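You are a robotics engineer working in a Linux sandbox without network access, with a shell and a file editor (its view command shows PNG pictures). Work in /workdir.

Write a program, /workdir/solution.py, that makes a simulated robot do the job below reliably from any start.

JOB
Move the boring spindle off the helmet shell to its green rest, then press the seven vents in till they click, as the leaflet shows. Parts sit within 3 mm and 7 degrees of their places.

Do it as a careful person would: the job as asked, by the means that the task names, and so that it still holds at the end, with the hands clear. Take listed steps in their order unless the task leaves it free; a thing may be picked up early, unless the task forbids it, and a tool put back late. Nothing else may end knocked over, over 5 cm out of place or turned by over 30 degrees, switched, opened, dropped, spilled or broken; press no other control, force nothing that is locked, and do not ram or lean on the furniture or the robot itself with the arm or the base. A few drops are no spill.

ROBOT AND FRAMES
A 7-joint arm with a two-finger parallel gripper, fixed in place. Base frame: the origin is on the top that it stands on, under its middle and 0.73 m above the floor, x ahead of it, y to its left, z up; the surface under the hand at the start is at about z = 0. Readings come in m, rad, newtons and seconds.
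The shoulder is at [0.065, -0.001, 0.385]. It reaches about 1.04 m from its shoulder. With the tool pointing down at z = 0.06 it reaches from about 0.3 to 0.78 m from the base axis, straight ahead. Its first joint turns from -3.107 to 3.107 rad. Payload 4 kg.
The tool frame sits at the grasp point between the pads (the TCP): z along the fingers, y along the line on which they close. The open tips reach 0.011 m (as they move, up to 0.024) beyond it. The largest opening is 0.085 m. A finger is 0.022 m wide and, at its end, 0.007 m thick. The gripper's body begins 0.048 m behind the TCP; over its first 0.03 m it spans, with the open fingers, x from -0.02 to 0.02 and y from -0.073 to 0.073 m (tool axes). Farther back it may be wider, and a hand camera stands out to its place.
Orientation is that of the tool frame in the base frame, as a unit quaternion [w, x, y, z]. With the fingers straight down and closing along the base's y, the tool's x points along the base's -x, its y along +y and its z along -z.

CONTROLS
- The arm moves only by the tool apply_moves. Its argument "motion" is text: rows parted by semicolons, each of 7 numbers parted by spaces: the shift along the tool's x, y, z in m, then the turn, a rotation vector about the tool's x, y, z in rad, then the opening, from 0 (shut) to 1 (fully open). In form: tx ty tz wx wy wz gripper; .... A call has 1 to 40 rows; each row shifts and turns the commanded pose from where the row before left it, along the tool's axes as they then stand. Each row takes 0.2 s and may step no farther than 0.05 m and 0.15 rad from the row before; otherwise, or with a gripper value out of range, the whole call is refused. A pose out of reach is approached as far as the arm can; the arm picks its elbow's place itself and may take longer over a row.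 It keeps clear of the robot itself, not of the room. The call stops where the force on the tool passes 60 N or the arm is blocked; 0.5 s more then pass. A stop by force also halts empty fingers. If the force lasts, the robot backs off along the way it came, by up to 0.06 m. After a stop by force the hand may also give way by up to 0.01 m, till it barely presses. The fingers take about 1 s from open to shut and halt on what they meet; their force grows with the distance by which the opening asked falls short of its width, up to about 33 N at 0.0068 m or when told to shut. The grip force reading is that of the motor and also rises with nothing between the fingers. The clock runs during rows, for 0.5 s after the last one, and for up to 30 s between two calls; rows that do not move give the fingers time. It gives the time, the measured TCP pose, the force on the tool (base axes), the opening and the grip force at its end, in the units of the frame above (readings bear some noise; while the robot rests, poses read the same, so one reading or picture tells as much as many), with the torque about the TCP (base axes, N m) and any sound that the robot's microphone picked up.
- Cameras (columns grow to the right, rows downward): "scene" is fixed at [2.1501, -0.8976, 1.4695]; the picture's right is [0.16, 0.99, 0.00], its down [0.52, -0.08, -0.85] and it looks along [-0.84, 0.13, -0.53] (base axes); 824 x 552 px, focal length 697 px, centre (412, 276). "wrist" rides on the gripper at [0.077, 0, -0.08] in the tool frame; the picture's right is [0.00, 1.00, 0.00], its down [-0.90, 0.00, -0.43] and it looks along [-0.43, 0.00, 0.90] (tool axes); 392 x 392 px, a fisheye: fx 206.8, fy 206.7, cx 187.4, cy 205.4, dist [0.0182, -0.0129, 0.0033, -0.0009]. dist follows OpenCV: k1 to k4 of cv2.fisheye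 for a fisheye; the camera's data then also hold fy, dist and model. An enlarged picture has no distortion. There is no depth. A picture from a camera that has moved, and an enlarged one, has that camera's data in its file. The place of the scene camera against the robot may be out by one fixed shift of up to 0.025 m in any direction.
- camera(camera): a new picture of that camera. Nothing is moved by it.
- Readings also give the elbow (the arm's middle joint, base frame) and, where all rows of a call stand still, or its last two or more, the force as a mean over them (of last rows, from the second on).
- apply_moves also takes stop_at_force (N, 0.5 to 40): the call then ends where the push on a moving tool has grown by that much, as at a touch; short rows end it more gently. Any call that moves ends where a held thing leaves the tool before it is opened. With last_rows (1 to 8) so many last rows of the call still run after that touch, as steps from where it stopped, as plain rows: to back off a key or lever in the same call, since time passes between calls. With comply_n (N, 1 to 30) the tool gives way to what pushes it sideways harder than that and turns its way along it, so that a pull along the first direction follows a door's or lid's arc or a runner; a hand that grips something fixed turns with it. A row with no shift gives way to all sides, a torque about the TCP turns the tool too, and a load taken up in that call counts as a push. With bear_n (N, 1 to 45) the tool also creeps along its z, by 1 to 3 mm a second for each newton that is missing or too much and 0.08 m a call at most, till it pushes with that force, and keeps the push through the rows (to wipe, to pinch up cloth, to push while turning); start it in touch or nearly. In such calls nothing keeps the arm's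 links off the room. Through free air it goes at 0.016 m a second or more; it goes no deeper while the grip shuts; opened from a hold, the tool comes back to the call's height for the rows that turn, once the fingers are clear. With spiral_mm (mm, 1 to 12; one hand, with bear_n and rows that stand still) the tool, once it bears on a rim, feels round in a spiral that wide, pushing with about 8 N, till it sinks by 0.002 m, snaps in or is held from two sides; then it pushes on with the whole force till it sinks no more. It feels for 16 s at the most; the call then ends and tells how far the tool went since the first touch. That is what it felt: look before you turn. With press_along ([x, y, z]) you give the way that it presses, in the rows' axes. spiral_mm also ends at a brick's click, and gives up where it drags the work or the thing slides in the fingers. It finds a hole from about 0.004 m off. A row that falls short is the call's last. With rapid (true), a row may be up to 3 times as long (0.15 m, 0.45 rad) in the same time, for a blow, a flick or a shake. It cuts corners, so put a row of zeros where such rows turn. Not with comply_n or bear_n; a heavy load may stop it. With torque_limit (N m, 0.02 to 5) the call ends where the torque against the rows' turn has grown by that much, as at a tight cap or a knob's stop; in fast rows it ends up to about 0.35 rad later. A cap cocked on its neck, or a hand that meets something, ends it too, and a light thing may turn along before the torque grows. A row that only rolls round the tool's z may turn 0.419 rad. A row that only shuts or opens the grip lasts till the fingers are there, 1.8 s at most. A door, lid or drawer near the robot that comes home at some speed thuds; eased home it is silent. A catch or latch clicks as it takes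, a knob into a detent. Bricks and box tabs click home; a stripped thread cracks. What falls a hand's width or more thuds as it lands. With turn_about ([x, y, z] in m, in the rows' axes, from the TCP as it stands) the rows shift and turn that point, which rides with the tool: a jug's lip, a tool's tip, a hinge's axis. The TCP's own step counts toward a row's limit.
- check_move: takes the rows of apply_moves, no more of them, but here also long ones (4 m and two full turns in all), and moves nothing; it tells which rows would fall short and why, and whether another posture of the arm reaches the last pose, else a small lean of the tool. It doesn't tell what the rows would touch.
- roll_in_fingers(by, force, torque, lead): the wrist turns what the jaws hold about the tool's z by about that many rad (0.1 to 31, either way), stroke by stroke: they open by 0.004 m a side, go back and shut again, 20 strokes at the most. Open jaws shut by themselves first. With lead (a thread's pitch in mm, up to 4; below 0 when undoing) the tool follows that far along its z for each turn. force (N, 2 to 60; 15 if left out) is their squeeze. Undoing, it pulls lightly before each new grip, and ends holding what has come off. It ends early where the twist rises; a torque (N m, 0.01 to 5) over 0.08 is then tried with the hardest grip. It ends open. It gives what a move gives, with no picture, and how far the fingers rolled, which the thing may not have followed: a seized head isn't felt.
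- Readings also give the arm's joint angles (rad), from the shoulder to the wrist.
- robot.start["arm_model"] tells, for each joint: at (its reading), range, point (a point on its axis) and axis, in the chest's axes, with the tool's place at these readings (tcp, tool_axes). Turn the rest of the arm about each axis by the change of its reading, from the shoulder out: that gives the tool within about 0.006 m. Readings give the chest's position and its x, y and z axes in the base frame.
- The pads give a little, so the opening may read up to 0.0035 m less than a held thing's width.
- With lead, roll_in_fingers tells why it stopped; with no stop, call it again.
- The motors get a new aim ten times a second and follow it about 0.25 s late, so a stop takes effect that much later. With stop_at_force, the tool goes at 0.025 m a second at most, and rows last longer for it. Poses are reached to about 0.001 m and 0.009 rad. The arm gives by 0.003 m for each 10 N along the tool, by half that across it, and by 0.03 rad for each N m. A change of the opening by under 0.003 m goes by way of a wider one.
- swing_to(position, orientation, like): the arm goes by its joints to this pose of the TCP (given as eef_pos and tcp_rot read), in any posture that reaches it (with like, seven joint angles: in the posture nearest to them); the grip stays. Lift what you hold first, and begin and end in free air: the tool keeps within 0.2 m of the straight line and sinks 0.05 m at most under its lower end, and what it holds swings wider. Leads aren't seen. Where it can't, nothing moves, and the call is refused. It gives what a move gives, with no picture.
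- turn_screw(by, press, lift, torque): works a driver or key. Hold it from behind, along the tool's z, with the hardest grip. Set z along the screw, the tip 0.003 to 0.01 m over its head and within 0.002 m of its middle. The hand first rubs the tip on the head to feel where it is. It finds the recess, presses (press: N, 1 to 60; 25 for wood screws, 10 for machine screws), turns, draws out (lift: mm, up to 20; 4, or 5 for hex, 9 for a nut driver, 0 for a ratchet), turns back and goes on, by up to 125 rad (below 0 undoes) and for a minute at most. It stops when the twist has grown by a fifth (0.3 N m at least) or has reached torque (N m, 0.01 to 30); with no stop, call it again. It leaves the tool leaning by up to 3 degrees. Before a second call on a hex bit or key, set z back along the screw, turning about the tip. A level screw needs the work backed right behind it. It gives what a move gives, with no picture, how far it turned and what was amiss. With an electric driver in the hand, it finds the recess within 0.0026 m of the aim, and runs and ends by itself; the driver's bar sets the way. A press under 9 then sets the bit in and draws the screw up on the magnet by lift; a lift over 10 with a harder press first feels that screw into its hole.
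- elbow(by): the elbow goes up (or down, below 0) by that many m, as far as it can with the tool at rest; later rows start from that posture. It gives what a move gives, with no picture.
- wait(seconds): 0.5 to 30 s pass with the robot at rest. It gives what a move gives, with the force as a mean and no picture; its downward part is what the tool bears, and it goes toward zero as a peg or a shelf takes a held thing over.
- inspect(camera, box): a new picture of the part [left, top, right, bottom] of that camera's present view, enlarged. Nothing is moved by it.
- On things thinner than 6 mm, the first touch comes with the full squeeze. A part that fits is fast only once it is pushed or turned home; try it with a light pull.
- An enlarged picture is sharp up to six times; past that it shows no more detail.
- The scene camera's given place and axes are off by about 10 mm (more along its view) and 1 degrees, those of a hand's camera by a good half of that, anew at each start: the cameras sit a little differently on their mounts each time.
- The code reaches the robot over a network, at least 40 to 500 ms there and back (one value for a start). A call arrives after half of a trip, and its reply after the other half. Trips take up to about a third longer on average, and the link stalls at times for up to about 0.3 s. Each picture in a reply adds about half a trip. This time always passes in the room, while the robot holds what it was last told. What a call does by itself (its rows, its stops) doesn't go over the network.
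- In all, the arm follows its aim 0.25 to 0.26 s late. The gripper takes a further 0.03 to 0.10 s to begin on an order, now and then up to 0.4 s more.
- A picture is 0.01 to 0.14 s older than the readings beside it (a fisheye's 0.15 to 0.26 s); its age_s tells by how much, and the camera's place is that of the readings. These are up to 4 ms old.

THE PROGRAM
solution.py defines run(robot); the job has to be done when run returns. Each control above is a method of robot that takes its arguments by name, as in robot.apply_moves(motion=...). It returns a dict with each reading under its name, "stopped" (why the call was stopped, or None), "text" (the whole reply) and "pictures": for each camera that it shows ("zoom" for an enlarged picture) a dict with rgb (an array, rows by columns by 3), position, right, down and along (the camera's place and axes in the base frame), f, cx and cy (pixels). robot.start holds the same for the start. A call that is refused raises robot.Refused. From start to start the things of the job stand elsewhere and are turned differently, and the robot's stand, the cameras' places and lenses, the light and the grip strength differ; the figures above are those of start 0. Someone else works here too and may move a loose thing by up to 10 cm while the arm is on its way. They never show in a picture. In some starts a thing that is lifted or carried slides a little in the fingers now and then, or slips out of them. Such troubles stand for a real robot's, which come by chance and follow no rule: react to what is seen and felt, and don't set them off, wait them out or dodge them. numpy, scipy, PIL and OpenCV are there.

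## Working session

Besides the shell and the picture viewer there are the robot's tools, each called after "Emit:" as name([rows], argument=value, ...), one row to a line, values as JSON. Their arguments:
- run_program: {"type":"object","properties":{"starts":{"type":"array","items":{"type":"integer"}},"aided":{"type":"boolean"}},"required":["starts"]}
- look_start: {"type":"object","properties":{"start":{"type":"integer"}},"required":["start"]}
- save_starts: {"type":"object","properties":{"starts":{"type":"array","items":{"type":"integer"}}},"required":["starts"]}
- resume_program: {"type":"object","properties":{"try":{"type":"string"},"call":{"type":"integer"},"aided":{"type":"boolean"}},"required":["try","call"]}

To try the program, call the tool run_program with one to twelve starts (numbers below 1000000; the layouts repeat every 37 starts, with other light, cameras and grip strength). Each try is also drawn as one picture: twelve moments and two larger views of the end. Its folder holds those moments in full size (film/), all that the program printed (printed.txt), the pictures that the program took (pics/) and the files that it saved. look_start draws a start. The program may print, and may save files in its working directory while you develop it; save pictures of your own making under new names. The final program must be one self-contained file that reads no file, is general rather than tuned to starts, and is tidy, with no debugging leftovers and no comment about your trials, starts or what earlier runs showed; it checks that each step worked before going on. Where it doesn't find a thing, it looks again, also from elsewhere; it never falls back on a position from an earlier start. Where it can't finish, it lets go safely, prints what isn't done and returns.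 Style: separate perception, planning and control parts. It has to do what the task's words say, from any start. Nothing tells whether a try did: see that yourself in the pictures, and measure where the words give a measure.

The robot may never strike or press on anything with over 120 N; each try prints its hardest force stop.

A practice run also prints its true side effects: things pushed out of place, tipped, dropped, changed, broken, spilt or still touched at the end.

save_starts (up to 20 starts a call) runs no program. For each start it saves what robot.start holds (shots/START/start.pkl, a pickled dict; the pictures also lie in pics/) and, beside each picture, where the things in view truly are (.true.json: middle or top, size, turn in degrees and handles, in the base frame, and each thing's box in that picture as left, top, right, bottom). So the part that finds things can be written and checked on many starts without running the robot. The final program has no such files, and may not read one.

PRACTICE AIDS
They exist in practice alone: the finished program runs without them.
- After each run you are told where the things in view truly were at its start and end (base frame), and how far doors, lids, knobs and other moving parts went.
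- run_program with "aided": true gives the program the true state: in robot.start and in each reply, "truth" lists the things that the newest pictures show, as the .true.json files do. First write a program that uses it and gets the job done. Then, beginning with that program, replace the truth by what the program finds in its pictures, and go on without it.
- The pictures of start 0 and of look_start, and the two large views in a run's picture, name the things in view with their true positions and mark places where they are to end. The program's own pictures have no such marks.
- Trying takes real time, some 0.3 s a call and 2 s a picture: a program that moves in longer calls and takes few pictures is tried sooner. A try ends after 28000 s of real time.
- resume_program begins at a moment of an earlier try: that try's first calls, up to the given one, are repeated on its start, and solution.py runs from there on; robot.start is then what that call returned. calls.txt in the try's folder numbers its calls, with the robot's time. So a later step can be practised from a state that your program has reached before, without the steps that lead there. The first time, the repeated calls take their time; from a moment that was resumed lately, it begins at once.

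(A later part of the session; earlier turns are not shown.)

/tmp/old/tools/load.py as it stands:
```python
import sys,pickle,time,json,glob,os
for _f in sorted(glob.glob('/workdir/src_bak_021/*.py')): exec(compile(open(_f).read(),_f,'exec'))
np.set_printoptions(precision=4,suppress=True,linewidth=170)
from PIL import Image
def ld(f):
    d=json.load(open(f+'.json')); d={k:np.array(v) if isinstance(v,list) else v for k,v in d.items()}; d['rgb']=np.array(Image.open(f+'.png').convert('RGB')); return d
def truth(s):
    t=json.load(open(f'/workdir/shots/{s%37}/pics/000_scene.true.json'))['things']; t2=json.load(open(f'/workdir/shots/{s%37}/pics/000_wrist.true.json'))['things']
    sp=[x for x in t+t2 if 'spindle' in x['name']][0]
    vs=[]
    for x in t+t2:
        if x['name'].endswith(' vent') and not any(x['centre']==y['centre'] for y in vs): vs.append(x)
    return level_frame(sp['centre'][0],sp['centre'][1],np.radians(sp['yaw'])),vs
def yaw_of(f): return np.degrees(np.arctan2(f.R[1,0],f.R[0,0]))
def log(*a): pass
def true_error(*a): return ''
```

```bash
cd /workdir; sed -n 361,700p src/20_plan.py; cat src/30_control.py
```

```text
def vantages_round(world, now, point, height, used):
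    """Vantages that look at a point from some height over it, and not from the used eyes."""
    yaws, radius = circle(12), 0.3 * height + 0.07
    eyes = point + height * UP - radius * turn_about(UP, yaws) @ EX
    costs = 3 * wrap(yaws[:, None] - yaws) ** 2
    for eye in used:
        costs += 6 * np.exp(-(norm(eyes - eye) / (1.2 * radius)) ** 2)[:, None]
    hidden = [not World(world.jig).in_sight(eye, point[None] + 0.01 * UP)[0] for eye in eyes]
    return vantages(world, now, eyes, yaws, costs + 3 * np.array(hidden)[:, None])


def spindle_balls(spindle):
    heights, radii = np.array([(-11, 2, 24, 52, 76, 100, 121), (6, 17, 22, 29, 29, 29, 29)]) / 1000
    return np.c_[spindle.out(np.outer(heights, UP)), radii]


def way_out(world, balls):
    """The shift, upright if that scrapes nothing, that takes the balls well clear of the world."""
    ways = unit(UP + np.r_[[(0, 0, 0)], 0.4 * spokes(UP, 8), spokes(UP, 8)])
    shifts = ways[:, None] * steps(0, 0.3, 0.01)[:, None]
    gaps = (world.distance(shifts[:, :, None] + balls[:, :3]) - balls[:, 3])
    scraping = np.maximum(np.minimum(gaps[:, :1], 0) - gaps, 0).max((1, 2))
    best = np.argmin(scraping + 0.012 * angle(ways, UP))
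    return shifts[best, np.argmax(gaps[best].min(1) > 0.014)]


def spindle_holds():
    """Ways for the spindle to sit in the fingers (tool frame) and how poor each is. The table
    gives the fingers' lean in degrees, and in mm the grip's height and how far it stops short."""
    table = [(0, 112, 0, 0), (20, 117, 0, 0.4), (40, 121, 0, 0.8), (135, 55, 6, 1.5)]
    table += [(lean, height, short, 1) for height in (55, 75, 95, 110)
              for lean, short in ((60, 11), (75, 7), (90, 7), (105, 7), (120, 11))]
    table += [(lean, 18, 4, 3) for lean in (150, 165, 180)]
    holds = []
    for lean, height, short, cost in table:
        for side in (-1, 1) if lean % 180 else (1,):
            R = turn(EY * np.radians(side * lean)) @ TOOL_DOWN
            held, cap_hidden = Spindle((short * UP - height * R[:, 2]) / 1000, R), side * lean > 30
            holds.append((held, cost + 1.5 * cap_hidden))
    return holds


def tool_holding(held, spindle):
    """The tool poses at which a spindle that is held so has the given poses."""
    R = spindle.R @ held.R.T
    return Frame(spindle.p - R @ held.p, R)


def rest_stations(world, now, held, rest):
    """Ways to stand the held spindle on its rest, rather square to the jig and not turned."""
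    yaws = circle(24)
    poses = tool_holding(held, Frame(rest, turn_about(UP, yaws) @ world.jig.R))
    costs = np.abs(np.sin(2 * yaws))
    if now is not None:
        costs += 0.3 * (3 - np.einsum("nij,ij->n", poses.R, tool_at(now).R))
    return stations(world, now, poses, costs, (SPINDLE_BIT + 0.03) * UP, ignore=world.spindle)


def resting_costs(world, rest):
    """The spindle's holds, each made dearer by how awkward it is to stand it on its rest so."""
    holds = []
    for held, cost in spindle_holds():
        found = rest_stations(world, None, held, rest)
        holds.append((held, cost + (found[min(2, len(found) - 1)].cost if found else 15)))
    return holds


def spindle_stations(world, now, spindle, holds, failed=()):
    """Ways to pick the spindle up, cheapest first; those like the failed poses come late."""
    faces = Frame(spindle.p, spindle.R @ turn_about(UP, circle(4)))
    tools = [tool_holding(held, faces) for held, _ in holds]
    poses = Frame(np.concatenate([tool.p for tool in tools]),
                  np.concatenate([tool.R for tool in tools]))
    costs = np.repeat([cost for _, cost in holds], 4) + 50 * norm((poses.p - spindle.centre)[:, :2])
    costs += 2 * np.abs(poses.R[:, 2, 1]) + repeats(poses, failed)
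    found, backs = [], -0.07 * poses.R[..., 2]
    for opening, extra in ((FULL_OPENING, 0), (0.058, 1)):
        found += stations(world, now, poses, costs + extra, backs, opening, spindle)
    return cheapest_first(found)


def repeats(poses, failed):
    """An extra cost for poses that are like the failed ones."""
    return 3 * sum((np.einsum("nij,ij->n", poses.R, old.R) > 2.85) & (norm(poses.p - old.p) < 0.02)
                   for old in failed)


def free_spots(world, now, size, room, count):
    """Level places of that half size with that much room round them and their costs, best first."""
    spots = world.jig.out(grid(steps(-0.4, 0.45, 0.025), steps(-0.26, 0.24, 0.025), [0]))
    spots[:, 2] = world.floor(spots)
    level = np.all(world.floor(spots[:, None] + size * spokes(UP, 12)) == spots[:, 2:], 1)
    spots = spots[level & (world.distance(spots + 0.06 * UP) > 0.05)]
    for vent in world.loose:
        spots = spots[norm(spots - vent.centre) > room]
    unhandy = 8 * np.abs(norm((spots - SHOULDER)[:, :2]) - 0.46) + 8 * norm(spots - tool_at(now).p)
    headroom = np.minimum(world.distance(spots + 0.15 * UP), 0.13)
    unhandy += 10 * world.hazard(spots + 0.06 * UP) - 8 * headroom
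    chosen = []
    for k in np.argsort(unhandy):
        apart = 0.05 + 0.005 * len(chosen)
        if len(chosen) < count and all(norm(spots[k] - spot) > apart for spot, _ in chosen):
            chosen.append((spots[k], unhandy[k]))
    return chosen


def lay_down_stations(world, now, held, holds):
    """Ways to lay the held spindle down, or stand it on its cap, for a new grip."""
    lying = turn(EY * np.pi / 2) @ turn_about(UP, circle(4))
    targets, costs = [], []
    for spot, unhandy in free_spots(world, now, 0.06, 0.11, 6):
        for R in turn_about(UP, circle(8)) @ world.jig.R:
            targets += [Spindle(spot + UP * SPINDLE_WIDTH / 2 - SPINDLE_BALANCE * face[:, 2], face)
                        for face in R @ lying]
            targets.append(Spindle(spot + UP * SPINDLE_TOP, R @ TOOL_DOWN))
            costs += [unhandy + 3 * abs(R[:, 0] @ world.jig.R[:, 1])] * 4 + [unhandy + 5]
    if not targets:
        return
    poses = tool_holding(held, Frame(*map(np.array, zip(*((t.p, t.R) for t in targets)))))
    found = stations(world, now, poses, np.array(costs), 0.06 * UP, 0.062, margin=-0.002)
    dear = []
    for station in found:
        next_grips = spindle_stations(world, station.posture, targets[station.index], holds)
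        if next_grips and next_grips[0].cost < 14:
            yield station
        else:
            dear.append(station)
    yield from dear


# Openings for going round a vent and for letting one go; how far over its seat a vent is lined up.
WIDE, NARROW, RELEASED, HOVER = 0.042, 0.031, 0.036, 0.045
PAD_CORNERS = grid([-PAD_HALF, PAD_HALF], [0], [PAD_TIP])
FINGERS_ALONG = np.array([0, 0, 1.0])
LEANS = np.linspace(-0.72, 0.72, 13)
# What a grip costs after which the vent can only be stood up, laid on its side, or moved.
STAND_UP, TOPPLE, SHIFT = 3, 8, 18


def fingertip_lead(centres, direction):
    """How far the fingertips reach past a vent's head middle along a direction (tool frame)."""
    return np.max([dot(corner - centres, direction) for corner in PAD_CORNERS], 0)


def insertable(held):
    """Whether a vent that is held so (tool frame) can be pressed home."""
    return (angle(-held.axis, FINGERS_ALONG) < 0.8 and abs(held.axis[1]) < 0.3
            and fingertip_lead(held.centre, -held.axis) < HEAD_HALF + 0.001)


def grasps(world, vent, opening, seating):
    """Tool poses that pinch the vent, and their costs. The cheapest hold it ready for its
    hole (`seating` is the cost of that by LEANS); dearer ones let it be stood up, laid on its
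    side or just moved, for a new grip."""
    closings = np.r_[spokes(vent.axis, 24), [vent.axis, -vent.axis]]
    closings = closings[np.abs(closings[:, 2]) < 0.3]
    steepest = unit(closings * closings[:, 2:] - UP)
    R = np.stack([np.cross(closings, steepest), closings, steepest], -1)
    R = (R[:, None] @ turn_about(EY, np.radians(steps(-60, 60, 5)))).reshape(-1, 3, 3)
    axes, downs = vent.axis @ R, -R[:, 2]
    lean = np.arctan2(axes[:, 0], -axes[:, 2])
    endwise = np.abs(axes[:, 1]) > 0.5
    centres = grid(steps(-0.009, 0.009, 0.001), [0], steps(0.014, 0.027, 0.0005))
    line = centres[:, None] + axes[:, None, None] * np.linspace(-HEAD_HALF, 0.0043, 12)[:, None]
    inside = np.minimum(PAD_HALF - np.abs(line[..., 0]), PAD_TIP - line[..., 2])
    hold = np.clip(inside / 0.001, 0, 1).mean(-1) + 20 * np.clip(inside, 0, 0.005).mean(-1)
    hold -= 3 * np.abs(centres[:, 0])
    pads = grid([-0.012, 0.012], np.outer([-0.5, 0.5], [opening, opening + 0.018]).ravel(), [0.005])
    floors = world.floor(vent.centre + pads @ np.swapaxes(R, 1, 2)).max(1)
    hold[fingertip_lead(centres, downs[:, None]) > vent.centre[2] - floors[:, None] - 0.0022] = 0
    sides = unit(FINGERS_ALONG - axes * axes[:, 2:])
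    stand_up = STAND_UP if vent.axis[2] < 0.9 else SHIFT
    topple = TOPPLE if vent.axis[2] < -0.5 else SHIFT
    purposes = ((-axes, HEAD_HALF - 0.0012, np.interp(lean, LEANS, seating, 99, 99) + lean ** 2),
                (-axes, 0.013, stand_up + np.abs(lean)),
                (sides, 0.0095, topple + sides[:, 0] ** 2 + endwise),
                (axes, 0.004, SHIFT + axes[:, 0] ** 2))
    places, turns, costs = [], [], []
    for direction, lead, cost in purposes:
        merit = hold * (fingertip_lead(centres, direction[:, None]) < lead)
        use = (direction[:, 0] < 0.66) & (direction[:, 2] > 0.55) & (merit.max(1) > 0.45)
        use &= cost < SHIFT + 2
        middle = vent.centre - np.outer(endwise * STEM_LENGTH / 2, vent.axis)
        places.append((middle - np.einsum("nij,nj->ni", R, centres[merit.argmax(1)]))[use])
        turns.append(R[use])
        costs.append((cost + 3 * (1 - merit.max(1)) + 2 * np.abs(R[:, 2, 1]))[use])
    return Frame(np.concatenate(places), np.concatenate(turns)), np.concatenate(costs)


def pinches(vent, opening):
    """Tool poses that just catch the vent between the pads, to get it out of a corner, and
    their costs."""
    yaw, lean, roll, x, z = grid(circle(24), steps(-1.05, 1.05, 0.35), [-0.4, 0, 0.4],
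                                 [-0.006, 0, 0.006], [0.016, 0.02, 0.023, 0.0255]).T
    R = turn_about(UP, yaw) @ turn_about(EY, lean) @ turn_about(EX, roll) @ TOOL_DOWN
    along = R[..., 1] @ vent.axis
    skew = np.sqrt(np.maximum(1 - along ** 2, 0))
    ahead, behind = (np.max(VENT_PROFILE @ [skew, side * along], 0) for side in (1, -1))
    places = vent.centre - np.einsum("nij,nj->ni", R, np.c_[x, (behind - ahead) / 2, z])
    costs = SHIFT + 4 + 4e4 * (z - 0.016) ** 2 + 150 * np.abs(x)
    costs += np.abs(lean) + 3 * np.abs(roll) + 4 * skew * np.abs(along)
    fits = ahead + behind < opening - 0.004
    return Frame(places[fits], R[fits]), costs[fits]


def grasp_stations(world, now, vent, seating, failed=(), anyhow=False):
    """Ways to pick the vent up, cheapest first; those like the failed poses come late."""
    found = []

    def add(poses, costs, opening):
        costs = costs + 0.7 * (opening == NARROW) + repeats(poses, failed)
        backs = -0.055 * poses.R[..., 2]
        found[:] = cheapest_first(found + stations(world, now, poses, costs, backs, opening, vent))

    for opening in (WIDE, NARROW):
        if not found or found[0].cost > 2.5:
            add(*grasps(world, vent, opening, seating), opening)
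    for opening in (WIDE, NARROW):
        if anyhow and (not found or found[0].cost > SHIFT + 7):
            add(*pinches(vent, opening), opening)
    return found


def tool_for(held, target, like):
    """The tool pose that brings the held vent to the target with the least turn from `like`."""
    R = turn_onto(like @ held.axis, target.axis) @ like
    return Frame(target.centre - R @ held.centre, R)


def placings(held, target):
    """Tool poses all round the target's axis that bring the held vent there."""
    R = turn_about(target.axis, circle(24)) @ turn_onto(held.axis, target.axis)
    return Frame(target.centre - R @ held.centre, R)


def seat_stations(world, now, held, seat):
    poses = placings(held, seat)
    return stations(world, now, poses, 0.5 * angle(poses.R[..., 2], -UP), 0.035 * seat.axis,
                    RELEASED, margin=-0.0015)


def sheltered_stations(world, now, held, seat):
    """Ways to bring the held vent over its seat, each from an entry near by from which it
    would not roll off the table."""
    hovers = [station.pose.shifted(HOVER * seat.axis)
              for station in seat_stations(world, now, held, seat)[:5]]
    over = seat.centre + HOVER * seat.axis
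    entries = np.r_[[over], world.jig.out(grid(steps(-0.12, 0.12, 0.04), [0, 0.04], [0.235]))]
    hazards = world.hazard(np.linspace(entries, over, 6))
    costs = 60 * (hazards[0] + 2 * norm(entries - over) * hazards.mean(0))
    found = []
    for rank, hover in enumerate(hovers):
        poses = Frame(np.tile(hover.p, (len(entries), 1)), np.tile(hover.R, (len(entries), 1, 1)))
        found += stations(world, now, poses, costs + 0.5 * rank, entries - over, RELEASED,
                          margin=0.004)[:2]
    return cheapest_first(found)


def seating_costs(world, seat):
    """How awkward it is to press a vent home that leans in the fingers by each of LEANS."""
    costs = []
    for lean in LEANS:
        axis = np.array([np.sin(lean), 0, -np.cos(lean)])
        at_corner = PAD_CORNERS[int(lean < 0)] + axis * 0.005
        centre = at_corner if abs(lean) > 0.3 else FINGERS_ALONG * 0.021
        found = seat_stations(world, None, Part(centre, axis), seat)
        costs.append(found[min(2, len(found) - 1)].cost + (len(found) < 3) if found else 99)
    return np.array(costs) - min(min(costs), 20)


def set_down_stations(world, now, held, target):
    """Ways to bring the held vent down to the target, or as near as the fingers let it."""
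    ring = placings(held, target)
    usable = (ring.R[:, 2, 2] < -0.45) & (np.abs(ring.R[:, 2, 1]) < 0.3)
    p, R = ring.p[usable], ring.R[usable]
    roll = np.abs(R[:, 2, 1])
    lead = fingertip_lead(held.centre, -R[:, 2]) + 0.025 * roll
    drops = np.maximum(lead - vent_height(target.axis), 0)
    return stations(world, now, Frame(p + np.outer(drops + 0.001, UP), R),
                    3 * roll + 2e5 * drops ** 2, 0.025 * UP, RELEASED, margin=-0.001)


def put_down_stations(world, now, held, seating):
    """Stations that stand or lay the held vent in a free place from which it can be gripped
    anew, best first. Upright is better than on its side, and that better than upside down."""
    attitudes = [([UP], 5), (sorted(spokes(UP, 8), key=lambda axis: abs(axis[0])), 8), ([-UP], 13)]
    if 0.25 < abs(held.axis[1]) < 0.96:
        attitudes = [(turn_about(UP, circle(8)) @ TOOL_DOWN @ held.axis, 13)]
    spots, found, good = free_spots(world, now, 0.028, 0.07, 14), [], 0
    for axes, wanted in attitudes:
        for (spot, unhandy), axis in product(spots, axes):
            target = Part(spot + UP * vent_height(axis), world.jig.R @ axis)
            ways = set_down_stations(world, now, held, target)[:2]
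            if ways:
                next_grips = grasp_stations(world, ways[0].posture, target, seating)
                prospect, rolls_to_edge = next_grips[0].cost if next_grips else 99, abs(axis[0])
                found += [replace(way, cost=way.cost + unhandy + rolls_to_edge + 2 * prospect)
                          for way in ways]
                good += prospect < wanted and ways[0].cost < 6
            if good == 2:
                yield from cheapest_first(found)
                found, good = [], 0
        if good:
            yield from cheapest_first(found)
            found, good = [], 0
    yield from cheapest_first(found)


def search_stations(world, now, cells, weights, visited):
    """Vantages over the table, by how much weight of the cells they show from above."""
    eyes = world.jig.out(grid(steps(-0.45, 0.45, 0.1), steps(-0.34, 0.16, 0.1), [0.3, 0.43]))
    unvisited = np.all([norm(eyes - eye) > 0.03 for eye in visited], 0)
    eyes = eyes[unvisited & (world.distance(eyes) > 0.08)]
    cells, weights = cells[::1 + len(cells) // 300], weights[::1 + len(cells) // 300]
    gains = np.zeros(len(eyes))
    for k, eye in enumerate(eyes):
        under = angle(eye - cells, UP) < 0.55
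        if under.any():
            gains[k] = weights[under] @ world.in_sight(eye, cells[under])
    useful = gains > 0
    if not useful.any():
        return []
    return vantages(world, now, eyes[useful], circle(8), -2 * np.log(gains[useful, None]))


# ======================================================================================
# Control
# ======================================================================================


class Setback(Exception):
    """A step did not work out; it may be tried again."""


class DeadEnd(Exception):
    """A step did not work out, and trying it again would not help."""


class Arm:
    """Moves, grips and takes pictures, and keeps track of the commanded pose (`aim`)."""

    def __init__(self, robot):
        self.robot, self.reply = robot, robot.start
        self.lens = robot.start["pictures"]["wrist"]
        self.aim, self.opening = self.tool, FULL_OPENING
        self.mount, self.still, self.heard = np.zeros(6), True, ""

    @property
    def tool(self):
        turned = Rotation.from_quat(np.roll(self.reply["tcp_rot"], -1))
        return Frame(np.array(self.reply["eef_pos"], float), turned.as_matrix())

    @property
    def posture(self):
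        return posture_at(self.tool, np.array(self.reply["joint angles"], float))

    @property
    def width(self):
        return self.reply["gripper_width"]

    @property
    def holding(self):
        return self.opening == 0 and self.width > 0.009

    @property
    def clicked(self):
        return "snap" in self.heard or "click" in self.heard

    def _note(self, reply, goal):
        """Take in a move's reply; whether the move got to its goal."""
        self.reply, self.still = reply, False
        self.heard += reply["text"].partition("heard:")[2].partition("\n")[0]
        force = np.linalg.norm(reply["contact_force"])
        near = norm(self.tool.p - goal.p) <= 0.004 + 0.0007 * force
        square = np.trace(goal.R.T @ self.tool.R) >= 1 + 2 * np.cos(0.05 + 0.002 * force)
        self.aim = goal if near and square and not reply["stopped"] else self.tool
        log(f"   move {goal.p} miss {(self.tool.p - goal.p) * 1000} F {reply['contact_force']} w {self.width} q {reply['joint angles']} t {reply['time_s']}", (reply["stopped"] or "")[:60], *[h.split("\n")[0] for h in reply["text"].split("heard:")[1:]])  #dbg
        return self.aim is goal

    def _rows(self, start, goal, step):
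        shift, twist = goal.p - start.p, Rotation.from_matrix(start.R.T @ goal.R).as_rotvec()
        count = int(np.clip(np.ceil(max(norm(shift) / step, norm(twist) / 0.1)), 1, 40))
        return ";".join(" ".join(f"{value:.6f}" for value in (
            *(shift / count @ start.R @ turn(twist * k / count)), *(twist / count),
            self.opening / FULL_OPENING)) for k in range(count))

    def line(self, goal, step=0.025, **options):
        """Move straight to the goal, `step` m to a row; whether it got there."""
        return self.path([(goal, step)], **options)

    def path(self, legs, **options):
        """Move along straight legs, each a goal and its m to a row; whether it got to the end."""
        poses = [self.aim] + [goal for goal, _ in legs]
        rows = ";".join(self._rows(start, *leg) for start, leg in zip(poses, legs))
        return self._note(self.robot.apply_moves(motion=rows, **options), poses[-1])

    def can_reach(self, goal):
        reply = self.robot.check_move(motion=self._rows(self.aim, goal, 0.025))
        return not reply.get("would fall short")

    def swing(self, start, goal):
        """Move by the joints from one posture to another; whether it got there. A swing that
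        bulges or is refused is made in halves, and a short refused one as a straight line."""
        way = tool_at(np.linspace(start, goal, 9))
        end, middle = tool_at(goal), (start + goal) / 2
        bulge = norm(np.cross(way.p - way.p[0], unit(end.p - way.p[0]))).max()

        def astray():
            return np.abs(self.reply["joint angles"] - goal).max()

        if bulge < 0.12 and way.p[:, 2].min() > way.p[[0, -1], 2].min() - 0.025:
            try:
                reply = self.robot.swing_to(
                    position=end.p.tolist(), like=goal.tolist(),
                    orientation=np.roll(Rotation.from_matrix(end.R).as_quat(), 1).tolist())
                log("   like", goal, "off", np.abs(np.array(reply["joint angles"]) - goal).max())  #dbg
                return self._note(reply, end) and astray() < 0.5
            except self.robot.Refused:
                log("   refused", goal, __import__("sys").exc_info()[1])  #dbg
                if np.abs(goal - start).max() < 0.3:
                    return (self.can_reach(end) and self.line(end, stop_at_force=10)
                            and astray() < 0.2)
        return self.swing(start, middle) and self.swing(middle, goal)

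    def grip(self, opening):
        if opening != self.opening:
            self.opening, aim = opening, self.aim
            self.line(aim)
            self.aim = self.aim if self.reply["stopped"] else aim

    def feel_in(self, direction, force):
        """Feel round for the hole that a held thing has just missed, and push it in."""
        rows = ";".join([self._rows(self.aim, self.aim, 1)] * 5)
        reply = self.robot.apply_moves(motion=rows, bear_n=force, spiral_mm=4,
                                       press_along=(direction @ self.aim.R).tolist())
        log("   spiral:", reply["text"].partition("first touch")[2][:30])  #dbg
        self._note(reply, self.aim)
        self.aim = self.tool

    def pause(self, seconds):
        self.reply, self.still = self.robot.wait(seconds=seconds), True

    def look(self):
        if not self.still:
            self.pause(0.5)
        return Picture(self.robot.camera(camera="wrist")["pictures"]["wrist"], self.mount)

    def overview(self):
        return Picture(self.robot.camera(camera="scene")["pictures"]["scene"])

    def lens_now(self):
        """The wide picture's geometry at the present pose."""
        axes = self.tool.R @ CAMERA.R
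        return Picture(dict(self.lens, position=self.tool.out(CAMERA.p), right=axes[:, 0],
                            down=axes[:, 1], along=axes[:, 2]), self.mount)

    def zoom(self, point, half):
        """An enlarged picture that reaches `half` m to each side of the point."""
        if not self.still:
            self.pause(0.5)
        lens = self.lens_now()
        size = np.array(lens.rgb.shape[1::-1])
        half = np.clip(half / lens.pixel_size(point), 30, 130)
        middle = np.clip(lens.project(point), half, size - half)
        box = np.r_[middle - half, middle + half].astype(int).tolist()
        return Picture(self.robot.inspect(camera="wrist", box=box)["pictures"]["zoom"], self.mount)
```

```bash
cd /workdir; sed -n 1,300p src/40_job.py
```

```text
# ======================================================================================
# The job
# ======================================================================================


class Job:
    """The steps of the job. `held` is what is in the fingers (tool frame), `failed` the grips
    that did not work, and `unsettled` tells that the jig may have been nudged."""

    def __init__(self, robot):
        self.robot, self.arm = robot, Arm(robot)
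        self.survey = self.world = self.rack_holes = None
        self.held = self.lost_at = None
        self.failed, self.unsettled = [], False
        self.chance = np.random.default_rng(0)
        self.left = ["spindle to its rest"] + [f"{collar.colour} vent" for collar in COLLARS]

    def do(self):
        """The steps in the leaflet's order; `left` keeps those that are not done yet."""
        self.attempt(self.locate_jig, 2)
        self.attempt(self.calibrate_camera, 3)
        self.attempt(self.park_spindle, 10)
        self.left.pop(0)
        self.attempt(self.note_vents, 3)
        for number in range(len(COLLARS)):
            seating, self.failed = seating_costs(self.world, self.survey.seat(number)), []
            self.attempt(lambda: self.fit_vent(number, seating), 30)
            self.world.seated.append(self.survey.seat(number))
            self.left.pop(0)

    def attempt(self, step, times):
        """Repeat a step until it reports that it is done."""
        reason = "it did not work out"
        for _ in range(times):
            try:
                if step():
                    return
            except Setback as setback:
                log("SETBACK", setback)  #dbg
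                reason = setback
                if self.held and not self.arm.holding:
                    self.note_loss()
        raise Setback(reason)

    def note_loss(self):
        """What was held has fallen: get the hand out of its way and let it come to rest."""
        arm = self.arm
        if isinstance(self.held, Spindle):
            self.world.spindle, self.unsettled = replace(self.held.out_of(arm.tool), score=0), True
        self.held, self.lost_at = None, arm.tool.p * [1, 1, 0]
        arm.line(arm.aim.shifted(0.05 * UP))
        arm.grip(WIDE)
        arm.pause(2)

    def check_grip(self):
        if self.held and not self.arm.holding:
            raise Setback("what was held slipped out of the fingers")

    def balls(self):
        """The hand and its load, in the tool frame."""
        vent = [(0, 0, PAD_TIP, 0.018)]
        load = spindle_balls(self.held) if isinstance(self.held, Spindle) else vent
        return np.r_[hand_balls(max(self.arm.opening, self.arm.width)), load]

    def travel(self, options):
        """Go to the entry of the first of the stations that can be reached, and return it."""
        arm = self.arm
        for station in islice(varied(options), 12):
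            now, before = arm.posture, arm.reply
            near = norm(arm.aim.p - station.entry.p) < 0.03
            if near and np.abs(now - station.posture).max() < 0.25:
                there = arm.line(station.entry)
            else:
                there = self.follow(plan_route(self.world, now, station.posture, self.balls(),
                                               bool(self.held), self.chance))
            self.check_grip()
            if arm.reply is not before and arm.reply["stopped"]:
                raise Setback("the arm was stopped on its way")
            no_approach = np.allclose(station.pose.p, station.entry.p)
            if there and (no_approach or arm.can_reach(station.pose)):
                return station
        raise Setback("there was no free way to go")

    def follow(self, route):
        """Swing from posture to posture; whether the arm got to the last."""
        log("  route", route and len(route) - 1, route and self.held and np.round(self.world.jig.local(fingertips(tool_at(np.array(route)))), 2).tolist())  #dbg
        for start, goal in zip(route, route[1:]):
            self.check_grip()
            if not self.arm.swing(start, goal):
                return False
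        return bool(route)

    def view_from(self, eye, yaws, costs=0.0):
        """Put the camera at the eye, or failing that near it."""
        shifts = np.r_[[(0, 0, 0)], 0.06 * spokes(UP, 6), 0.13 * spokes(UP, 6), [0.06 * UP]]
        self.travel(vantages(self.world, self.arm.posture, eye + shifts, yaws,
                             costs + 25 * norm(shifts)[:, None]))

    def in_view(self, points):
        eye = self.arm.tool.out(CAMERA.p)
        return (self.world.in_sight(eye, points)
                & clear_of_hand(self.arm.tool, max(self.arm.opening, self.arm.width), points))

    # ---- finding the jig ----

    def locate_jig(self):
        """Find the jig roughly, and again from right over it; look round if it is not in view."""
        pictures, arm = self.robot.start["pictures"], self.arm
        jig = find_jig(Picture(pictures["wrist"])) or find_jig(Picture(pictures["scene"]))
        for k in range(8):
            if jig:
                self.world = world_at_first(jig)
                aside = 0.05 * min(k, 1) * spokes(UP, 8)[k]
                self.view_from(jig.out([0.08, -0.03, 0.56] + aside), circle(8))
            else:
                raised = arm.aim.shifted(UP * max(0.0, 0.52 - arm.aim.p[2]))
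                arm.line(Frame(raised.p, turn(UP * (1.2, 1.2, -2.4, -1.2, -1.2)[k % 5]) @ raised.R))
            seen = find_jig(arm.look())
            if seen and jig:
                self.survey = Survey(seen, np.zeros(6), np.zeros((len(MARKS), 2)))
                self.world = world_at_first(seen)
                return True
            jig = jig or seen or find_jig(arm.overview())
        raise Setback("the jig with the spindle and the rest was not found")

    def view_marks(self, eyes, usable):
        """Pictures of the usable marks from the eyes (jig frame), the hand turned anew for each."""
        arm, views, used = self.arm, [], []
        marks = np.array([disc.centre for disc, _ in self.survey.discs()])
        groups = np.split(np.arange(len(marks)), np.cumsum([len(COLLARS) - 1, len(RACKS[0])]))
        for eye in eyes:
            yaws = circle(16)
            self.view_from(self.survey.jig.out(eye), yaws,
                           sum(4 * np.exp(-wrap(yaws - yaw) ** 2 / 0.8) for yaw in used))
            used.append(np.arctan2(-arm.aim.R[1, 0], -arm.aim.R[0, 0]))
            eye, unhidden = arm.tool.out(CAMERA.p), usable & self.in_view(marks + 0.012 * UP)
            for group in groups:
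                rays = unit(marks[group[unhidden[group]]] - eye)
                if len(rays):
                    half = angle(rays, rays.mean(0)).max() * 0.35 + 0.04
                    views.append((arm.zoom(eye + unit(rays.mean(0)) * 0.35, half).data, unhidden))
        return views

    def calibrate_camera(self):
        """Look at the jig from four sides and fit its place and the camera's mounting error."""
        self.arm.grip(FULL_OPENING)
        views = self.view_marks([(0.2, -0.06, 0.48), (0.02, -0.13, 0.48), (-0.17, -0.02, 0.48),
                                 (0.07, 0.1, 0.48)], True)
        keep("calib", (self.survey, views))  #dbg
        survey, misses = calibrate(self.survey, views, UNKNOWN)
        log("calibrated", survey.jig.p, np.degrees(np.arctan2(survey.jig.R[1, 0], survey.jig.R[0, 0])), survey.mount, survey.offsets.ravel(), len(misses), np.median(misses), np.mean(misses < 0.001))  #dbg
        log("collars", np.array([c.within(survey.jig).centre for c in survey.collars()[1:]]).ravel() * 1000, "truth", true_thing("spindle"))  #dbg
        if np.sum(misses < 0.001) < 14 or np.median(misses) > 0.001:
            self.locate_jig()
            raise Setback("the camera could not be calibrated on the jig")
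        self.survey, self.world = survey, world_at_first(survey.jig)
        self.arm.mount = survey.mount + CLOSE_UP
        self.rack_holes = np.array([disc.centre for disc, radius in survey.discs()
                                    if radius == RACK_HOLE_RADIUS])
        return True

    def resurvey(self):
        """Sight the open collars and the rest anew, in case the jig has been nudged."""
        usable = np.array([radius != RACK_HOLE_RADIUS for _, radius in self.survey.discs()])
        usable[:max(0, len(self.world.seated) - 1)] = False
        views = self.view_marks([(0.13, -0.08, 0.46), (0.1, 0.03, 0.48)], usable)
        survey, misses = calibrate(self.survey, views, NUDGED)
        log("resurvey", (survey.numbers() - self.survey.numbers())[:3] * 1000, misses * 1000)  #dbg
        if np.median(misses) < 0.002:
            self.survey = survey

    # ---- the spindle ----

    def park_spindle(self):
        """One round of getting the spindle onto its rest; whether it stands there."""
        arm, world = self.arm, self.world
        if not self.held:
            if not world.spindle.score:
                world.spindle = self.find_spindle()
            if self.unsettled:
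                self.resurvey()
                self.note_vents()
                self.unsettled = False
            if stands_on(world.spindle, self.survey.rest()):
                return True
            self.pick_spindle()
        self.lift_spindle()
        options = rest_stations(world, arm.posture, self.held, self.survey.rest())
        if options:
            self.travel(options)
            self.seat_spindle()
        else:
            self.lay_spindle_down()
        return False

    def find_spindle(self):
        """Look from several sides, first where it was last, till the spindle's pose is sure."""
        arm, cap, eyes, views = self.arm, self.world.spindle.cap, [], []
        for _ in range(8):
            height = max(0.2, 0.44 - cap[2])
            self.travel(vantages_round(self.world, arm.posture, cap, height, eyes[-3:]))
            eyes.append(arm.tool.out(CAMERA.p))
            seen = find_cap(arm.look(), cap, self.survey.jig)
            if seen is None:
                seen = find_cap(arm.overview(), cap, self.survey.jig)
                anywhere = self.survey.jig.out([*self.chance.uniform(-0.2, 0.2, 2), 0])
                cap = anywhere if seen is None else seen
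                continue
            cap = seen
            view = CapView(arm.zoom(cap, 0.15), cap)
            if view.shows_cap:
                views.append(view)
            for count in range(min(len(views), 3), 1, -1):
                spindle = fit_spindle(views[-count:])
                log("spindle", round(spindle.score, 2), spindle.out(0.061 * UP), np.degrees(angle(spindle.R[:, 2], UP)), spindle.R[:, 2], true_thing("spindle"))  #dbg
                if spindle.score > SURE:
                    return spindle
        raise Setback("the spindle was not found")

    def confirm_spindle(self):
        """Check in a picture from close by that the spindle is where it is thought to be."""
        spindle = self.world.spindle
        view = CapView(self.arm.zoom(spindle.centre, 0.09), spindle.centre)
        seen = settle_spindle([view], [spindle])
        log("confirm spindle", seen.score, seen.cap - spindle.cap, np.degrees(angle(seen.R[:, 2], spindle.R[:, 2])))  #dbg
        if not (seen.score > LIKELY and norm(seen.cap - spindle.cap) < 0.006):
            self.world.spindle = replace(spindle, score=0)
            raise Setback("the spindle has moved")

    def pick_spindle(self):
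        """Grip the spindle, after a last look from close by."""
        arm, world, spindle = self.arm, self.world, self.world.spindle
        holds = resting_costs(world, self.survey.rest())
        station = self.travel(spindle_stations(world, arm.posture, spindle, holds, self.failed))
        arm.grip(station.opening)
        log("pick spindle", station.cost, spindle.within(station.pose).p, spindle.within(station.pose).R[:, 2], station.opening)  #dbg
        self.confirm_spindle()
        if arm.line(station.pose, stop_at_force=6):
            arm.grip(0)
        if not (arm.holding and 0.034 < arm.width < 0.049):
            self.failed.append(station.pose)
            world.spindle = replace(spindle, score=0)
            arm.grip(station.opening)
            arm.line(station.entry)
            raise Setback("the grip on the spindle failed")
        self.held, world.spindle = spindle.within(station.pose), None

    def look_at_held_spindle(self):
        """Measure how the spindle sits in the fingers, and return where it is."""
        arm = self.arm
        self.check_grip()
        picture = arm.zoom(arm.tool.out(self.held.out(0.09 * UP)), 0.08)
        self.check_grip()
        seen = spindle_in_hand(picture, arm.tool, self.held)
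        log("spindle in hand", round(seen.score, 2), seen.p * 1000, np.degrees(np.arcsin(seen.R[:2, 2])), "centre", seen.out_of(arm.tool).out(0.061 * UP), np.degrees(angle(seen.out_of(arm.tool).R[:, 2], UP)), true_thing("spindle"), arm.reply["ft_torque"])  #dbg
        if seen.score > LIKELY:
            self.held = seen
        return self.held.out_of(arm.tool)

    def lift_spindle(self):
        """Lift the spindle till a picture shows that it hangs clear of everything."""
        arm = self.arm

        def shift():
            balls = self.balls()
            return way_out(self.world, np.c_[arm.tool.out(balls[:, :3]), balls[:, 3]])

        for _ in range(4):
            if shift().any():
                arm.line(arm.aim.shifted(shift() + 0.008 * UP), 0.008, stop_at_force=16)
            self.look_at_held_spindle()
            if not shift().any():
                return
        self.failed.append(arm.aim)
        self.release_spindle()
        raise Setback("the spindle could not be lifted clear")

    def seat_spindle(self):
        """Lower the bit into the rest's hole, and let go once the flange is seen to be down."""
        arm, rest = self.arm, self.survey.rest()
        spindle = self.look_at_held_spindle()
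        for offset in np.r_[[(0, 0, 0)], 0.002 * spokes(UP, 5)]:
            for _ in range(4):
                upright = Frame(rest + offset, turn_onto(spindle.R[:, 2], UP) @ spindle.R)
                goal, before = tool_holding(self.held, upright), self.held
                if not arm.line(goal.shifted(UP * (SPINDLE_BIT + 0.01)), 0.01):
                    raise Setback("the spindle could not be brought over its rest")
                spindle = self.look_at_held_spindle()
                if norm(self.held.p - before.p) < 0.0015:
                    break
            arm.line(goal.shifted(-0.012 * UP), 0.003, stop_at_force=7)
            if stands_on(self.look_at_held_spindle(), rest):
                return self.release_spindle()
            arm.line(arm.aim.shifted(UP * (SPINDLE_BIT + 0.01)), 0.005)
            spindle = self.look_at_held_spindle()
        raise Setback("the spindle did not enter its rest")

    def lay_spindle_down(self):
        arm = self.arm
        holds = resting_costs(self.world, self.survey.rest())
```

```bash
cd /workdir; sed -n 301,600p src/40_job.py
```

```text
        station = self.travel(lay_down_stations(self.world, arm.posture, self.held, holds))
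        arm.line(station.pose.shifted(-0.025 * UP), 0.003, stop_at_force=8)
        self.check_grip()
        self.release_spindle()

    def release_spindle(self):
        arm = self.arm
        self.world.spindle, self.held = self.held.out_of(arm.tool), None
        arm.grip(0.062)
        arm.line(arm.aim.backed(0.07), 0.012)
        self.confirm_spindle()

    # ---- finding vents ----

    def scan(self, picture, cells):
        """Note the vents that the picture shows at the cells, and return them."""
        world, found = self.world, []
        for vent in find_vents(picture, cells, self.rack_holes):
            if vent.score < SURE and picture.pixel_size(vent.centre) > 0.00045:
                vent = fit_vent(self.arm.zoom(vent.centre, 0.03), vent.centre, ALL_AXES, 0.005)
            plain = vent.colour in ("red", "blue") and vent.score > LIKELY
            log("  saw", vent.colour, round(vent.score, 2), vent.centre, vent.axis, true_error(vent))  #dbg
            new = all(norm(vent.centre - other.centre) > 0.018 for other in found + world.seated)
            if new and (plain or vent.colour and vent.score > SURE):
                found.append(world.settled(vent, picture.camera.p))
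        world.loose = found + [old for old in world.loose
                               if all(norm(old.centre - vent.centre) > 0.018 for vent in found)]
        return found

    def note_vents(self):
        self.arm.grip(WIDE)
        self.search(lambda: len(self.world.loose) >= len(COLLARS), self.survey.jig.p, 1)
        return True

    def search(self, enough, near, rounds):
        """Look the table over, starting near a point, until `enough` is found."""
        arm, world = self.arm, self.world
        for k in range(rounds):
            cells = world.cells(steps(-0.58, 0.58, 0.02), steps(-0.34, 0.36, 0.02))
            if k == 0:
                cells = cells[np.all(np.abs(world.jig.local(cells)) < (0.43, 0.29, 0.05), 1)]
            visited = []
            for _ in range(12):
                cells = self.scan_from_here(cells, near, enough)
                if enough():
                    return
                weights = 1 / (1 + (norm(cells - near) / 0.25) ** 4)
                options = search_stations(world, arm.posture, cells, weights, visited)
                if not options:
                    break
                visited.append(self.travel(options).pose.out(CAMERA.p))

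    def scan_from_here(self, cells, near, enough):
        """Scan the cells that are in good view, tile by tile; returns the others."""
        eye = self.arm.tool.out(CAMERA.p)
        good = self.in_view(cells) & (angle(eye - cells, UP) < 0.7) & (norm(eye - cells) < 0.56)
        unseen, least = np.ones(len(cells), bool), min(6, max(1, good.sum() // 2))
        while not enough():
            points = cells[good & unseen]
            counts = (norm(points[:, None] - points) < 0.1).sum(1)
            if not len(points) or counts.max() < least:
                break
            picture = self.arm.zoom(points[np.argmax(counts / (1 + norm(points - near)))], 0.115)
            shown = good & picture.shows(cells, 0.016)
            if not (shown & unseen).any():
                break
            log("  tile", cells[shown].mean(0), (shown & unseen).sum(), "of", unseen.sum())  #dbg
            self.scan(picture, cells[shown])
            unseen &= ~shown
        return cells[unseen]

    # ---- handling vents ----

    def fit_vent(self, number, seating):
        """One round of getting a vent into its seat; whether it is in."""
        if self.unsettled:
            self.resurvey()
            self.unsettled = False
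        seat = self.survey.seat(number)
        if not self.held:
            self.pick(*self.choose(seat.colour, seating), seating)
        if insertable(self.held) and seat_stations(self.world, None, self.held, seat):
            return self.insert(seat)
        self.put_down(seating)
        return False

    def choose(self, colour, seating):
        """The vent of that colour that is best to grip, and the ways to grip it."""
        arm, world = self.arm, self.world

        def known():
            return [vent for vent in world.loose if vent.colour == colour]

        if not known():
            self.search(known, self.survey.jig.p if self.lost_at is None else self.lost_at, 3)
        if not known():
            raise DeadEnd(f"no {colour} vent was found")
        for anyhow in (False, True):
            ways = [grasp_stations(world, arm.posture, vent, seating, self.failed, anyhow)
                    for vent in known()]
            choices = [choice for choice in zip(known(), ways) if choice[1]]
            if choices:
                return min(choices, key=lambda choice: choice[1][0].cost)
        vent = known()[-1]
        self.travel(vantages_round(world, arm.posture, vent.centre, 0.22, [arm.tool.out(CAMERA.p)]))
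        self.look_again(vent)
        raise Setback(f"the {colour} vent lies where it cannot be gripped")

    def pick(self, vent, options, seating):
        """Grip the vent, after a last look from close by, and lift it."""
        arm, world = self.arm, self.world
        for fresh in (False, True, True, True):
            seen_from = arm.aim
            station = self.travel(options)
            log("pick", vent.colour, vent.centre, vent.axis, "cost", station.cost, "held", vent.within(station.pose).centre, vent.within(station.pose).axis, station.opening, "J", world.jig.local(vent.centre))  #dbg
            arm.grip(station.opening)
            if fresh and norm(seen_from.p - station.entry.p) < 0.04:
                break
            self.failed.append(station.pose)
            vent = self.look_again(vent)
            self.failed.pop()
            options = grasp_stations(world, arm.posture, vent, seating, self.failed, True)
        arm.line(station.pose, 0.005, stop_at_force=7)
        if norm(arm.tool.p - station.pose.p) < 0.005:
            arm.grip(0)
        if not (arm.holding and arm.width < 0.031):
            self.failed.append(station.pose)
            arm.grip(station.opening)
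            arm.line(station.entry)
            raise Setback("the grip on the vent failed")
        self.held = vent.within(arm.aim)
        world.loose.remove(vent)
        lifted = arm.aim.shifted(0.011 * UP)
        arm.path([(lifted, 0.006), (lifted.backed(0.018), 0.01)])
        self.look_in_hand()

    def look_again(self, vent):
        """The vent as it now lies, seen from close by."""
        world = self.world
        x, y, _ = world.jig.local(vent.centre)
        cells = world.cells(steps(x - 0.04, x + 0.04, 0.01), steps(y - 0.04, y + 0.04, 0.01))
        world.loose.remove(vent)
        picture = self.arm.zoom(vent.centre, 0.05)
        found = [seen for seen in self.scan(picture, cells[picture.shows(cells, 0.01)])
                 if seen.colour == vent.colour]
        if not found:
            self.lost_at = vent.centre
            raise Setback("the vent has been moved")
        return min(found, key=lambda seen: norm(seen.centre - vent.centre))

    def look_in_hand(self, play=0.003):
        """Measure how the vent sits in the fingers; whether that is about as it was thought to."""
        arm, before = self.arm, self.held
        self.check_grip()
        picture = arm.zoom(arm.tool.out(before.centre), 0.024)
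        self.check_grip()
        seen = vent_in_hand(picture, arm.tool, before)
        log("in hand", round(seen.score, 2), seen.centre, seen.axis, "expected", self.held.centre, self.held.axis, true_error(seen.out_of(arm.tool), arm.tool))  #dbg
        if seen.score > (LIKELY + SURE) / 2:
            self.held = seen
        slid, swung = norm(before.centre - self.held.centre), angle(before.axis, self.held.axis)
        return slid < play and swung < 0.15

    def insert(self, seat):
        """Bring the held vent to its hole, push it home and let go; whether it is in."""
        arm = self.arm
        self.travel(sheltered_stations(self.world, arm.posture, self.held, seat))
        if not self.look_in_hand():
            return False
        goal = tool_for(self.held, seat, arm.aim.R)

        def over(gap):
            return goal.shifted(gap * seat.axis)

        def short(pose):
            return (pose.p - goal.p) @ seat.axis

        def push(depth, force):
            way = -(short(arm.aim) + depth) * seat.axis
            arm.line(arm.aim.shifted(way), 0.001, stop_at_force=force)
            log("pushed", short(arm.tool), arm.heard)  #dbg

        def stuck():
            return arm.holding and not arm.clicked

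        arm.heard = ""
        arm.path([(over(HOVER), 0.035), (over(STEM_LENGTH + 0.005), 0.016),
                  (over(STEM_LENGTH - 0.002), 0.0025)])
        log("mouth", (arm.tool.p - goal.p) @ axes_along(seat.axis) * 1000, arm.reply["contact_force"])  #dbg
        if stuck():
            arm.line(goal, 0.0015, stop_at_force=7)
        if stuck() and short(arm.tool) > STEM_LENGTH - 0.0015:
            arm.feel_in(-seat.axis, 12)
        if arm.holding:
            push(0.008, 18)
        if stuck() and short(arm.tool) < STEM_LENGTH / 2:
            push(0.016, 12)
        if stuck() and short(arm.tool) > STEM_LENGTH / 2:
            arm.line(over(0.03), 0.005)
            if arm.holding:
                self.unsettled = True
                raise Setback("the vent did not enter its hole")
        if arm.holding:
            arm.line(arm.tool)
            arm.grip(RELEASED)
        self.held = None
        arm.line(over(0.05))
        arm.grip(WIDE)
        return self.check_seat(seat)

    def check_seat(self, seat):
        """Whether the vent is home; one that stands proud is pressed with the fingertips."""
        arm = self.arm
        for _ in range(3):
            seen = fit_vent(arm.zoom(seat.centre, 0.03), seat.centre, [seat.axis], 0.008)
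            proud = (seen.centre - seat.centre) @ seat.axis
            log("SEAT", round(seen.score, 2), seen.colour, (seen.centre - seat.centre) @ self.survey.jig.R * 1000, "proud", proud, "tilt", np.degrees(angle(seen.axis, seat.axis)), seen.within(self.survey.jig).centre, seen.within(self.survey.jig).axis, arm.heard[:8], true_error(seat, self.survey.jig))  #dbg
            if not arm.clicked and (seen.score < LIKELY or seen.colour != seat.colour):
                self.lost_at = seat.centre * [1, 1, 0]
                return False
            if arm.clicked and (proud < 0.004 or seen.score < LIKELY):
                return True
            self.press(seat)
        return proud < 0.002

    def press(self, seat):
        """Press on the vent in that seat with the shut fingers."""
        arm = self.arm
        arm.grip(0)
        tips = [Part(FINGERS_ALONG * (PAD_TIP + HEAD_HALF), -FINGERS_ALONG)]
        for lean in (0.35, -0.35):
            axis = np.array([np.sin(lean), 0, -np.cos(lean)])
            tips.append(Part(PAD_CORNERS[int(lean < 0)] - axis * HEAD_HALF, axis))
        station = self.travel(option for tip in tips
                              for option in seat_stations(self.world, arm.posture, tip, seat)[:3])
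        arm.line(station.pose.shifted(-0.009 * seat.axis), 0.0015, stop_at_force=24)
        arm.line(station.entry.shifted(0.015 * seat.axis))
        arm.grip(WIDE)

    def put_down(self, seating):
        """Stand or lay the held vent in a free place, to grip it anew."""
        arm = self.arm
        station = self.travel(put_down_stations(self.world, arm.posture, self.held, seating))
        target = self.held.out_of(station.pose)
        log("put down", target.centre, target.axis)  #dbg
        if not self.look_in_hand(0.008):
            return
        goal = tool_for(self.held, target, arm.aim.R)
        arm.line(goal.shifted(0.006 * UP), 0.008)
        arm.line(goal.shifted(-0.003 * UP), 0.001, stop_at_force=3)
        arm.grip(WIDE)
        self.held = None
        self.world.loose.append(target)
        arm.line(arm.aim.backed(0.055), 0.012)

    def withdraw(self):
        """Put whatever is held down, in a free place if there is one, and lift the hand clear."""
        arm = self.arm

        def let_go():
            if isinstance(self.held, Spindle):
                self.lift_spindle()
                self.lay_spindle_down()
            elif self.held:
                self.put_down(np.zeros(len(LEANS)))
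            return not self.held

        try:
            self.attempt(let_go, 3)
        except Setback:
            arm.line(arm.aim.shifted(-arm.aim.p[2] * UP), 0.01, stop_at_force=5)
            arm.grip(arm.width + 0.015)
        arm.line(arm.aim.shifted(0.06 * UP), stop_at_force=10)


def run(robot):
    """Do the job, or as much of it as can be done, and end with the hand empty and clear."""
    job = Job(robot)
    try:
        job.do()
        print("Done: the spindle is on its rest and the seven vents have clicked in.")
    except (Setback, DeadEnd, robot.Refused) as trouble:
        print(f"Stopped, as {trouble}. Not done: {', '.join(job.left)}.")
    try:
        job.withdraw()
    except robot.Refused as trouble:
        print(f"The hand is not clear, as {trouble}.")
```

```bash
cd /workdir; ls runs | sed 's/_start.*//' | sort | uniq -c; ls runs/023_start61 runs/023_start61/pics | head -40; head -30 runs/023_start61/calls.txt | cut -c1-200; cat tools/load.py; grep -n "spindle" runs/023_start61/log.txt | cut -c1-260
```

```text
      1 002
      1 004
      1 005
      1 006
      1 007
      1 008
      1 009
      1 010
      4 011
      1 012
      1 013
      1 014
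     12 015
      2 016
      8 017
      6 018
     12 019
     12 020
     12 021
     12 022
     12 023
      1 024
runs/023_start61:
calib.pkl
calls.txt
film
film.png
log.txt
pics
printed.txt
solution.py

runs/023_start61/pics:
000_scene.json
000_scene.png
000_wrist.json
000_wrist.png
003_wrist.json
003_wrist.png
007_zoom.json
007_zoom.png
008_zoom.json
008_zoom.png
009_zoom.json
009_zoom.png
013_zoom.json
013_zoom.png
014_zoom.json
014_zoom.png
018_zoom.json
018_zoom.png
019_zoom.json
019_zoom.png
020_zoom.json
020_zoom.png
024_zoom.json
024_zoom.png
025_zoom.json
025_zoom.png
030_zoom.json
030_zoom.png
037_zoom.json
1 3.8 s swing_to
2 4.9 s wait
3 5.1 s camera
4 7.0 s swing_to
5 8.1 s wait
6 8.3 s inspect
7 8.5 s inspect
8 8.7 s inspect
9 14.1 s swing_to
10 15.2 s wait
11 15.4 s inspect
12 15.6 s inspect
13 19.8 s swing_to
14 21.0 s wait
15 21.1 s inspect
16 21.3 s inspect
17 21.5 s inspect
18 28.1 s swing_to
19 29.2 s wait
20 29.3 s inspect
21 29.5 s inspect
22 38.4 s swing_to
23 38.5 s check_move
24 39.6 s wait
25 39.8 s inspect
26 43.6 s apply_moves
27 45.8 s apply_moves
28 48.5 s apply_moves
29 49.6 s wait
30 49.8 s inspect
import sys,pickle,time,json,glob,os
for _f in sorted(glob.glob('/workdir/src/*.py')): exec(compile(open(_f).read(),_f,'exec'))
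np.set_printoptions(precision=4,suppress=True,linewidth=170)
from PIL import Image
def ld(f):
    d=json.load(open(f+'.json')); d={k:np.array(v) if isinstance(v,list) else v for k,v in d.items()}; d['rgb']=np.array(Image.open(f+'.png').convert('RGB')); return d
def truth(s):
    t=json.load(open(f'/workdir/shots/{s%37}/pics/000_scene.true.json'))['things']; t2=json.load(open(f'/workdir/shots/{s%37}/pics/000_wrist.true.json'))['things']
    sp=[x for x in t+t2 if 'spindle' in x['name']][0]
    vs=[]
    for x in t+t2:
        if x['name'].endswith(' vent') and not any(x['centre']==y['centre'] for y in vs): vs.append(x)
    return level_frame(sp['centre'][0],sp['centre'][1],np.radians(sp['yaw'])),vs
def yaw_of(f): return np.degrees(np.arctan2(f.R[1,0],f.R[0,0]))
def log(*a): pass
def true_error(*a): return ''
21:pick spindle 0.262442266804081 [0.    0.    0.112] [ 0.  0. -1.] 0.085
22:confirm spindle 0.6298827671061306 [ 0.0001 -0.0009 -0.0003] 0.16091767185923542
26:spindle in hand 0.53 [-55.7179 -15.8594 118.2523] [27.7467  6.6256] centre [ 0.4655 -0.0149  0.2659] 28.594378200867425 [([0.453, 0.01, 0.258], -45.0, 0)] [-0.02, -0.01, 0.01]
41:spindle 0.65 [0.6606 0.1327 0.0231] 90.26505153150302 [-0.5785  0.8157 -0.0046] [([0.661, 0.133, 0.022], 35.0, 90)]
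88:pick spindle 2.385929486823943 [-0.075  0.     0.007] [ 1. -0. -0.] 0.085
89:confirm spindle 0.7395375800441909 [ 0.0007 -0.     -0.0005] 0.3450660235437965
93:spindle in hand 0.7 [-73.8173  -0.9166   8.6181] [89.2418  0.5314] centre [0.6596 0.1334 0.0502] 89.78979793074902 [([0.66, 0.133, 0.049], 35.0, 90)] [-0.03, -0.07, -0.02]
112:spindle 0.7 [0.6425 0.1143 0.0231] 90.24287172531362 [-0.6839  0.7296 -0.0042] [([0.643, 0.114, 0.022], 43.0, 90)]
124:pick spindle 2.9520471824702517 [-0.075 -0.     0.007] [ 1.  0. -0.] 0.085
125:confirm spindle 0.7758881927441341 [ 0.0006 -0.0001 -0.0005] 0.3358363486800413
129:spindle in hand 0.72 [-74.7856  -0.4219   6.9731] [89.5842  0.2662] centre [0.6421 0.1146 0.0606] 89.8443735056904 [([0.643, 0.114, 0.06], 43.0, 90)] [0.01, 0.02, 0.01]
139:spindle in hand 0.73 [-75.0221   0.0769   8.7999] [89.5615 -0.1482] centre [ 0.65   -0.0635  0.2522] 0.8083739987793731 [([0.651, -0.063, 0.252], -46.0, 0)] [-0.05, 0.05, 0.02]
141:spindle in hand 0.71 [-75.148    0.55     8.7174] [89.4883 -0.2915] centre [ 0.6479 -0.0654  0.2329] 0.3322679238916553 [([0.648, -0.065, 0.233], -46.0, 0)] [-0.03, 0.05, 0.0]
143:spindle in hand 0.68 [-74.7569  -0.3408   8.2266] [89.348   0.2387] centre [ 0.6479 -0.0658  0.2061] 0.43654499911482103 [([0.649, -0.065, 0.206], -46.0, 0)] [-0.03, -0.01, 0.01]
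146:confirm spindle 0.8021365007478961 [-0.0012 -0.     -0.    ] 0.6346334561174386
```

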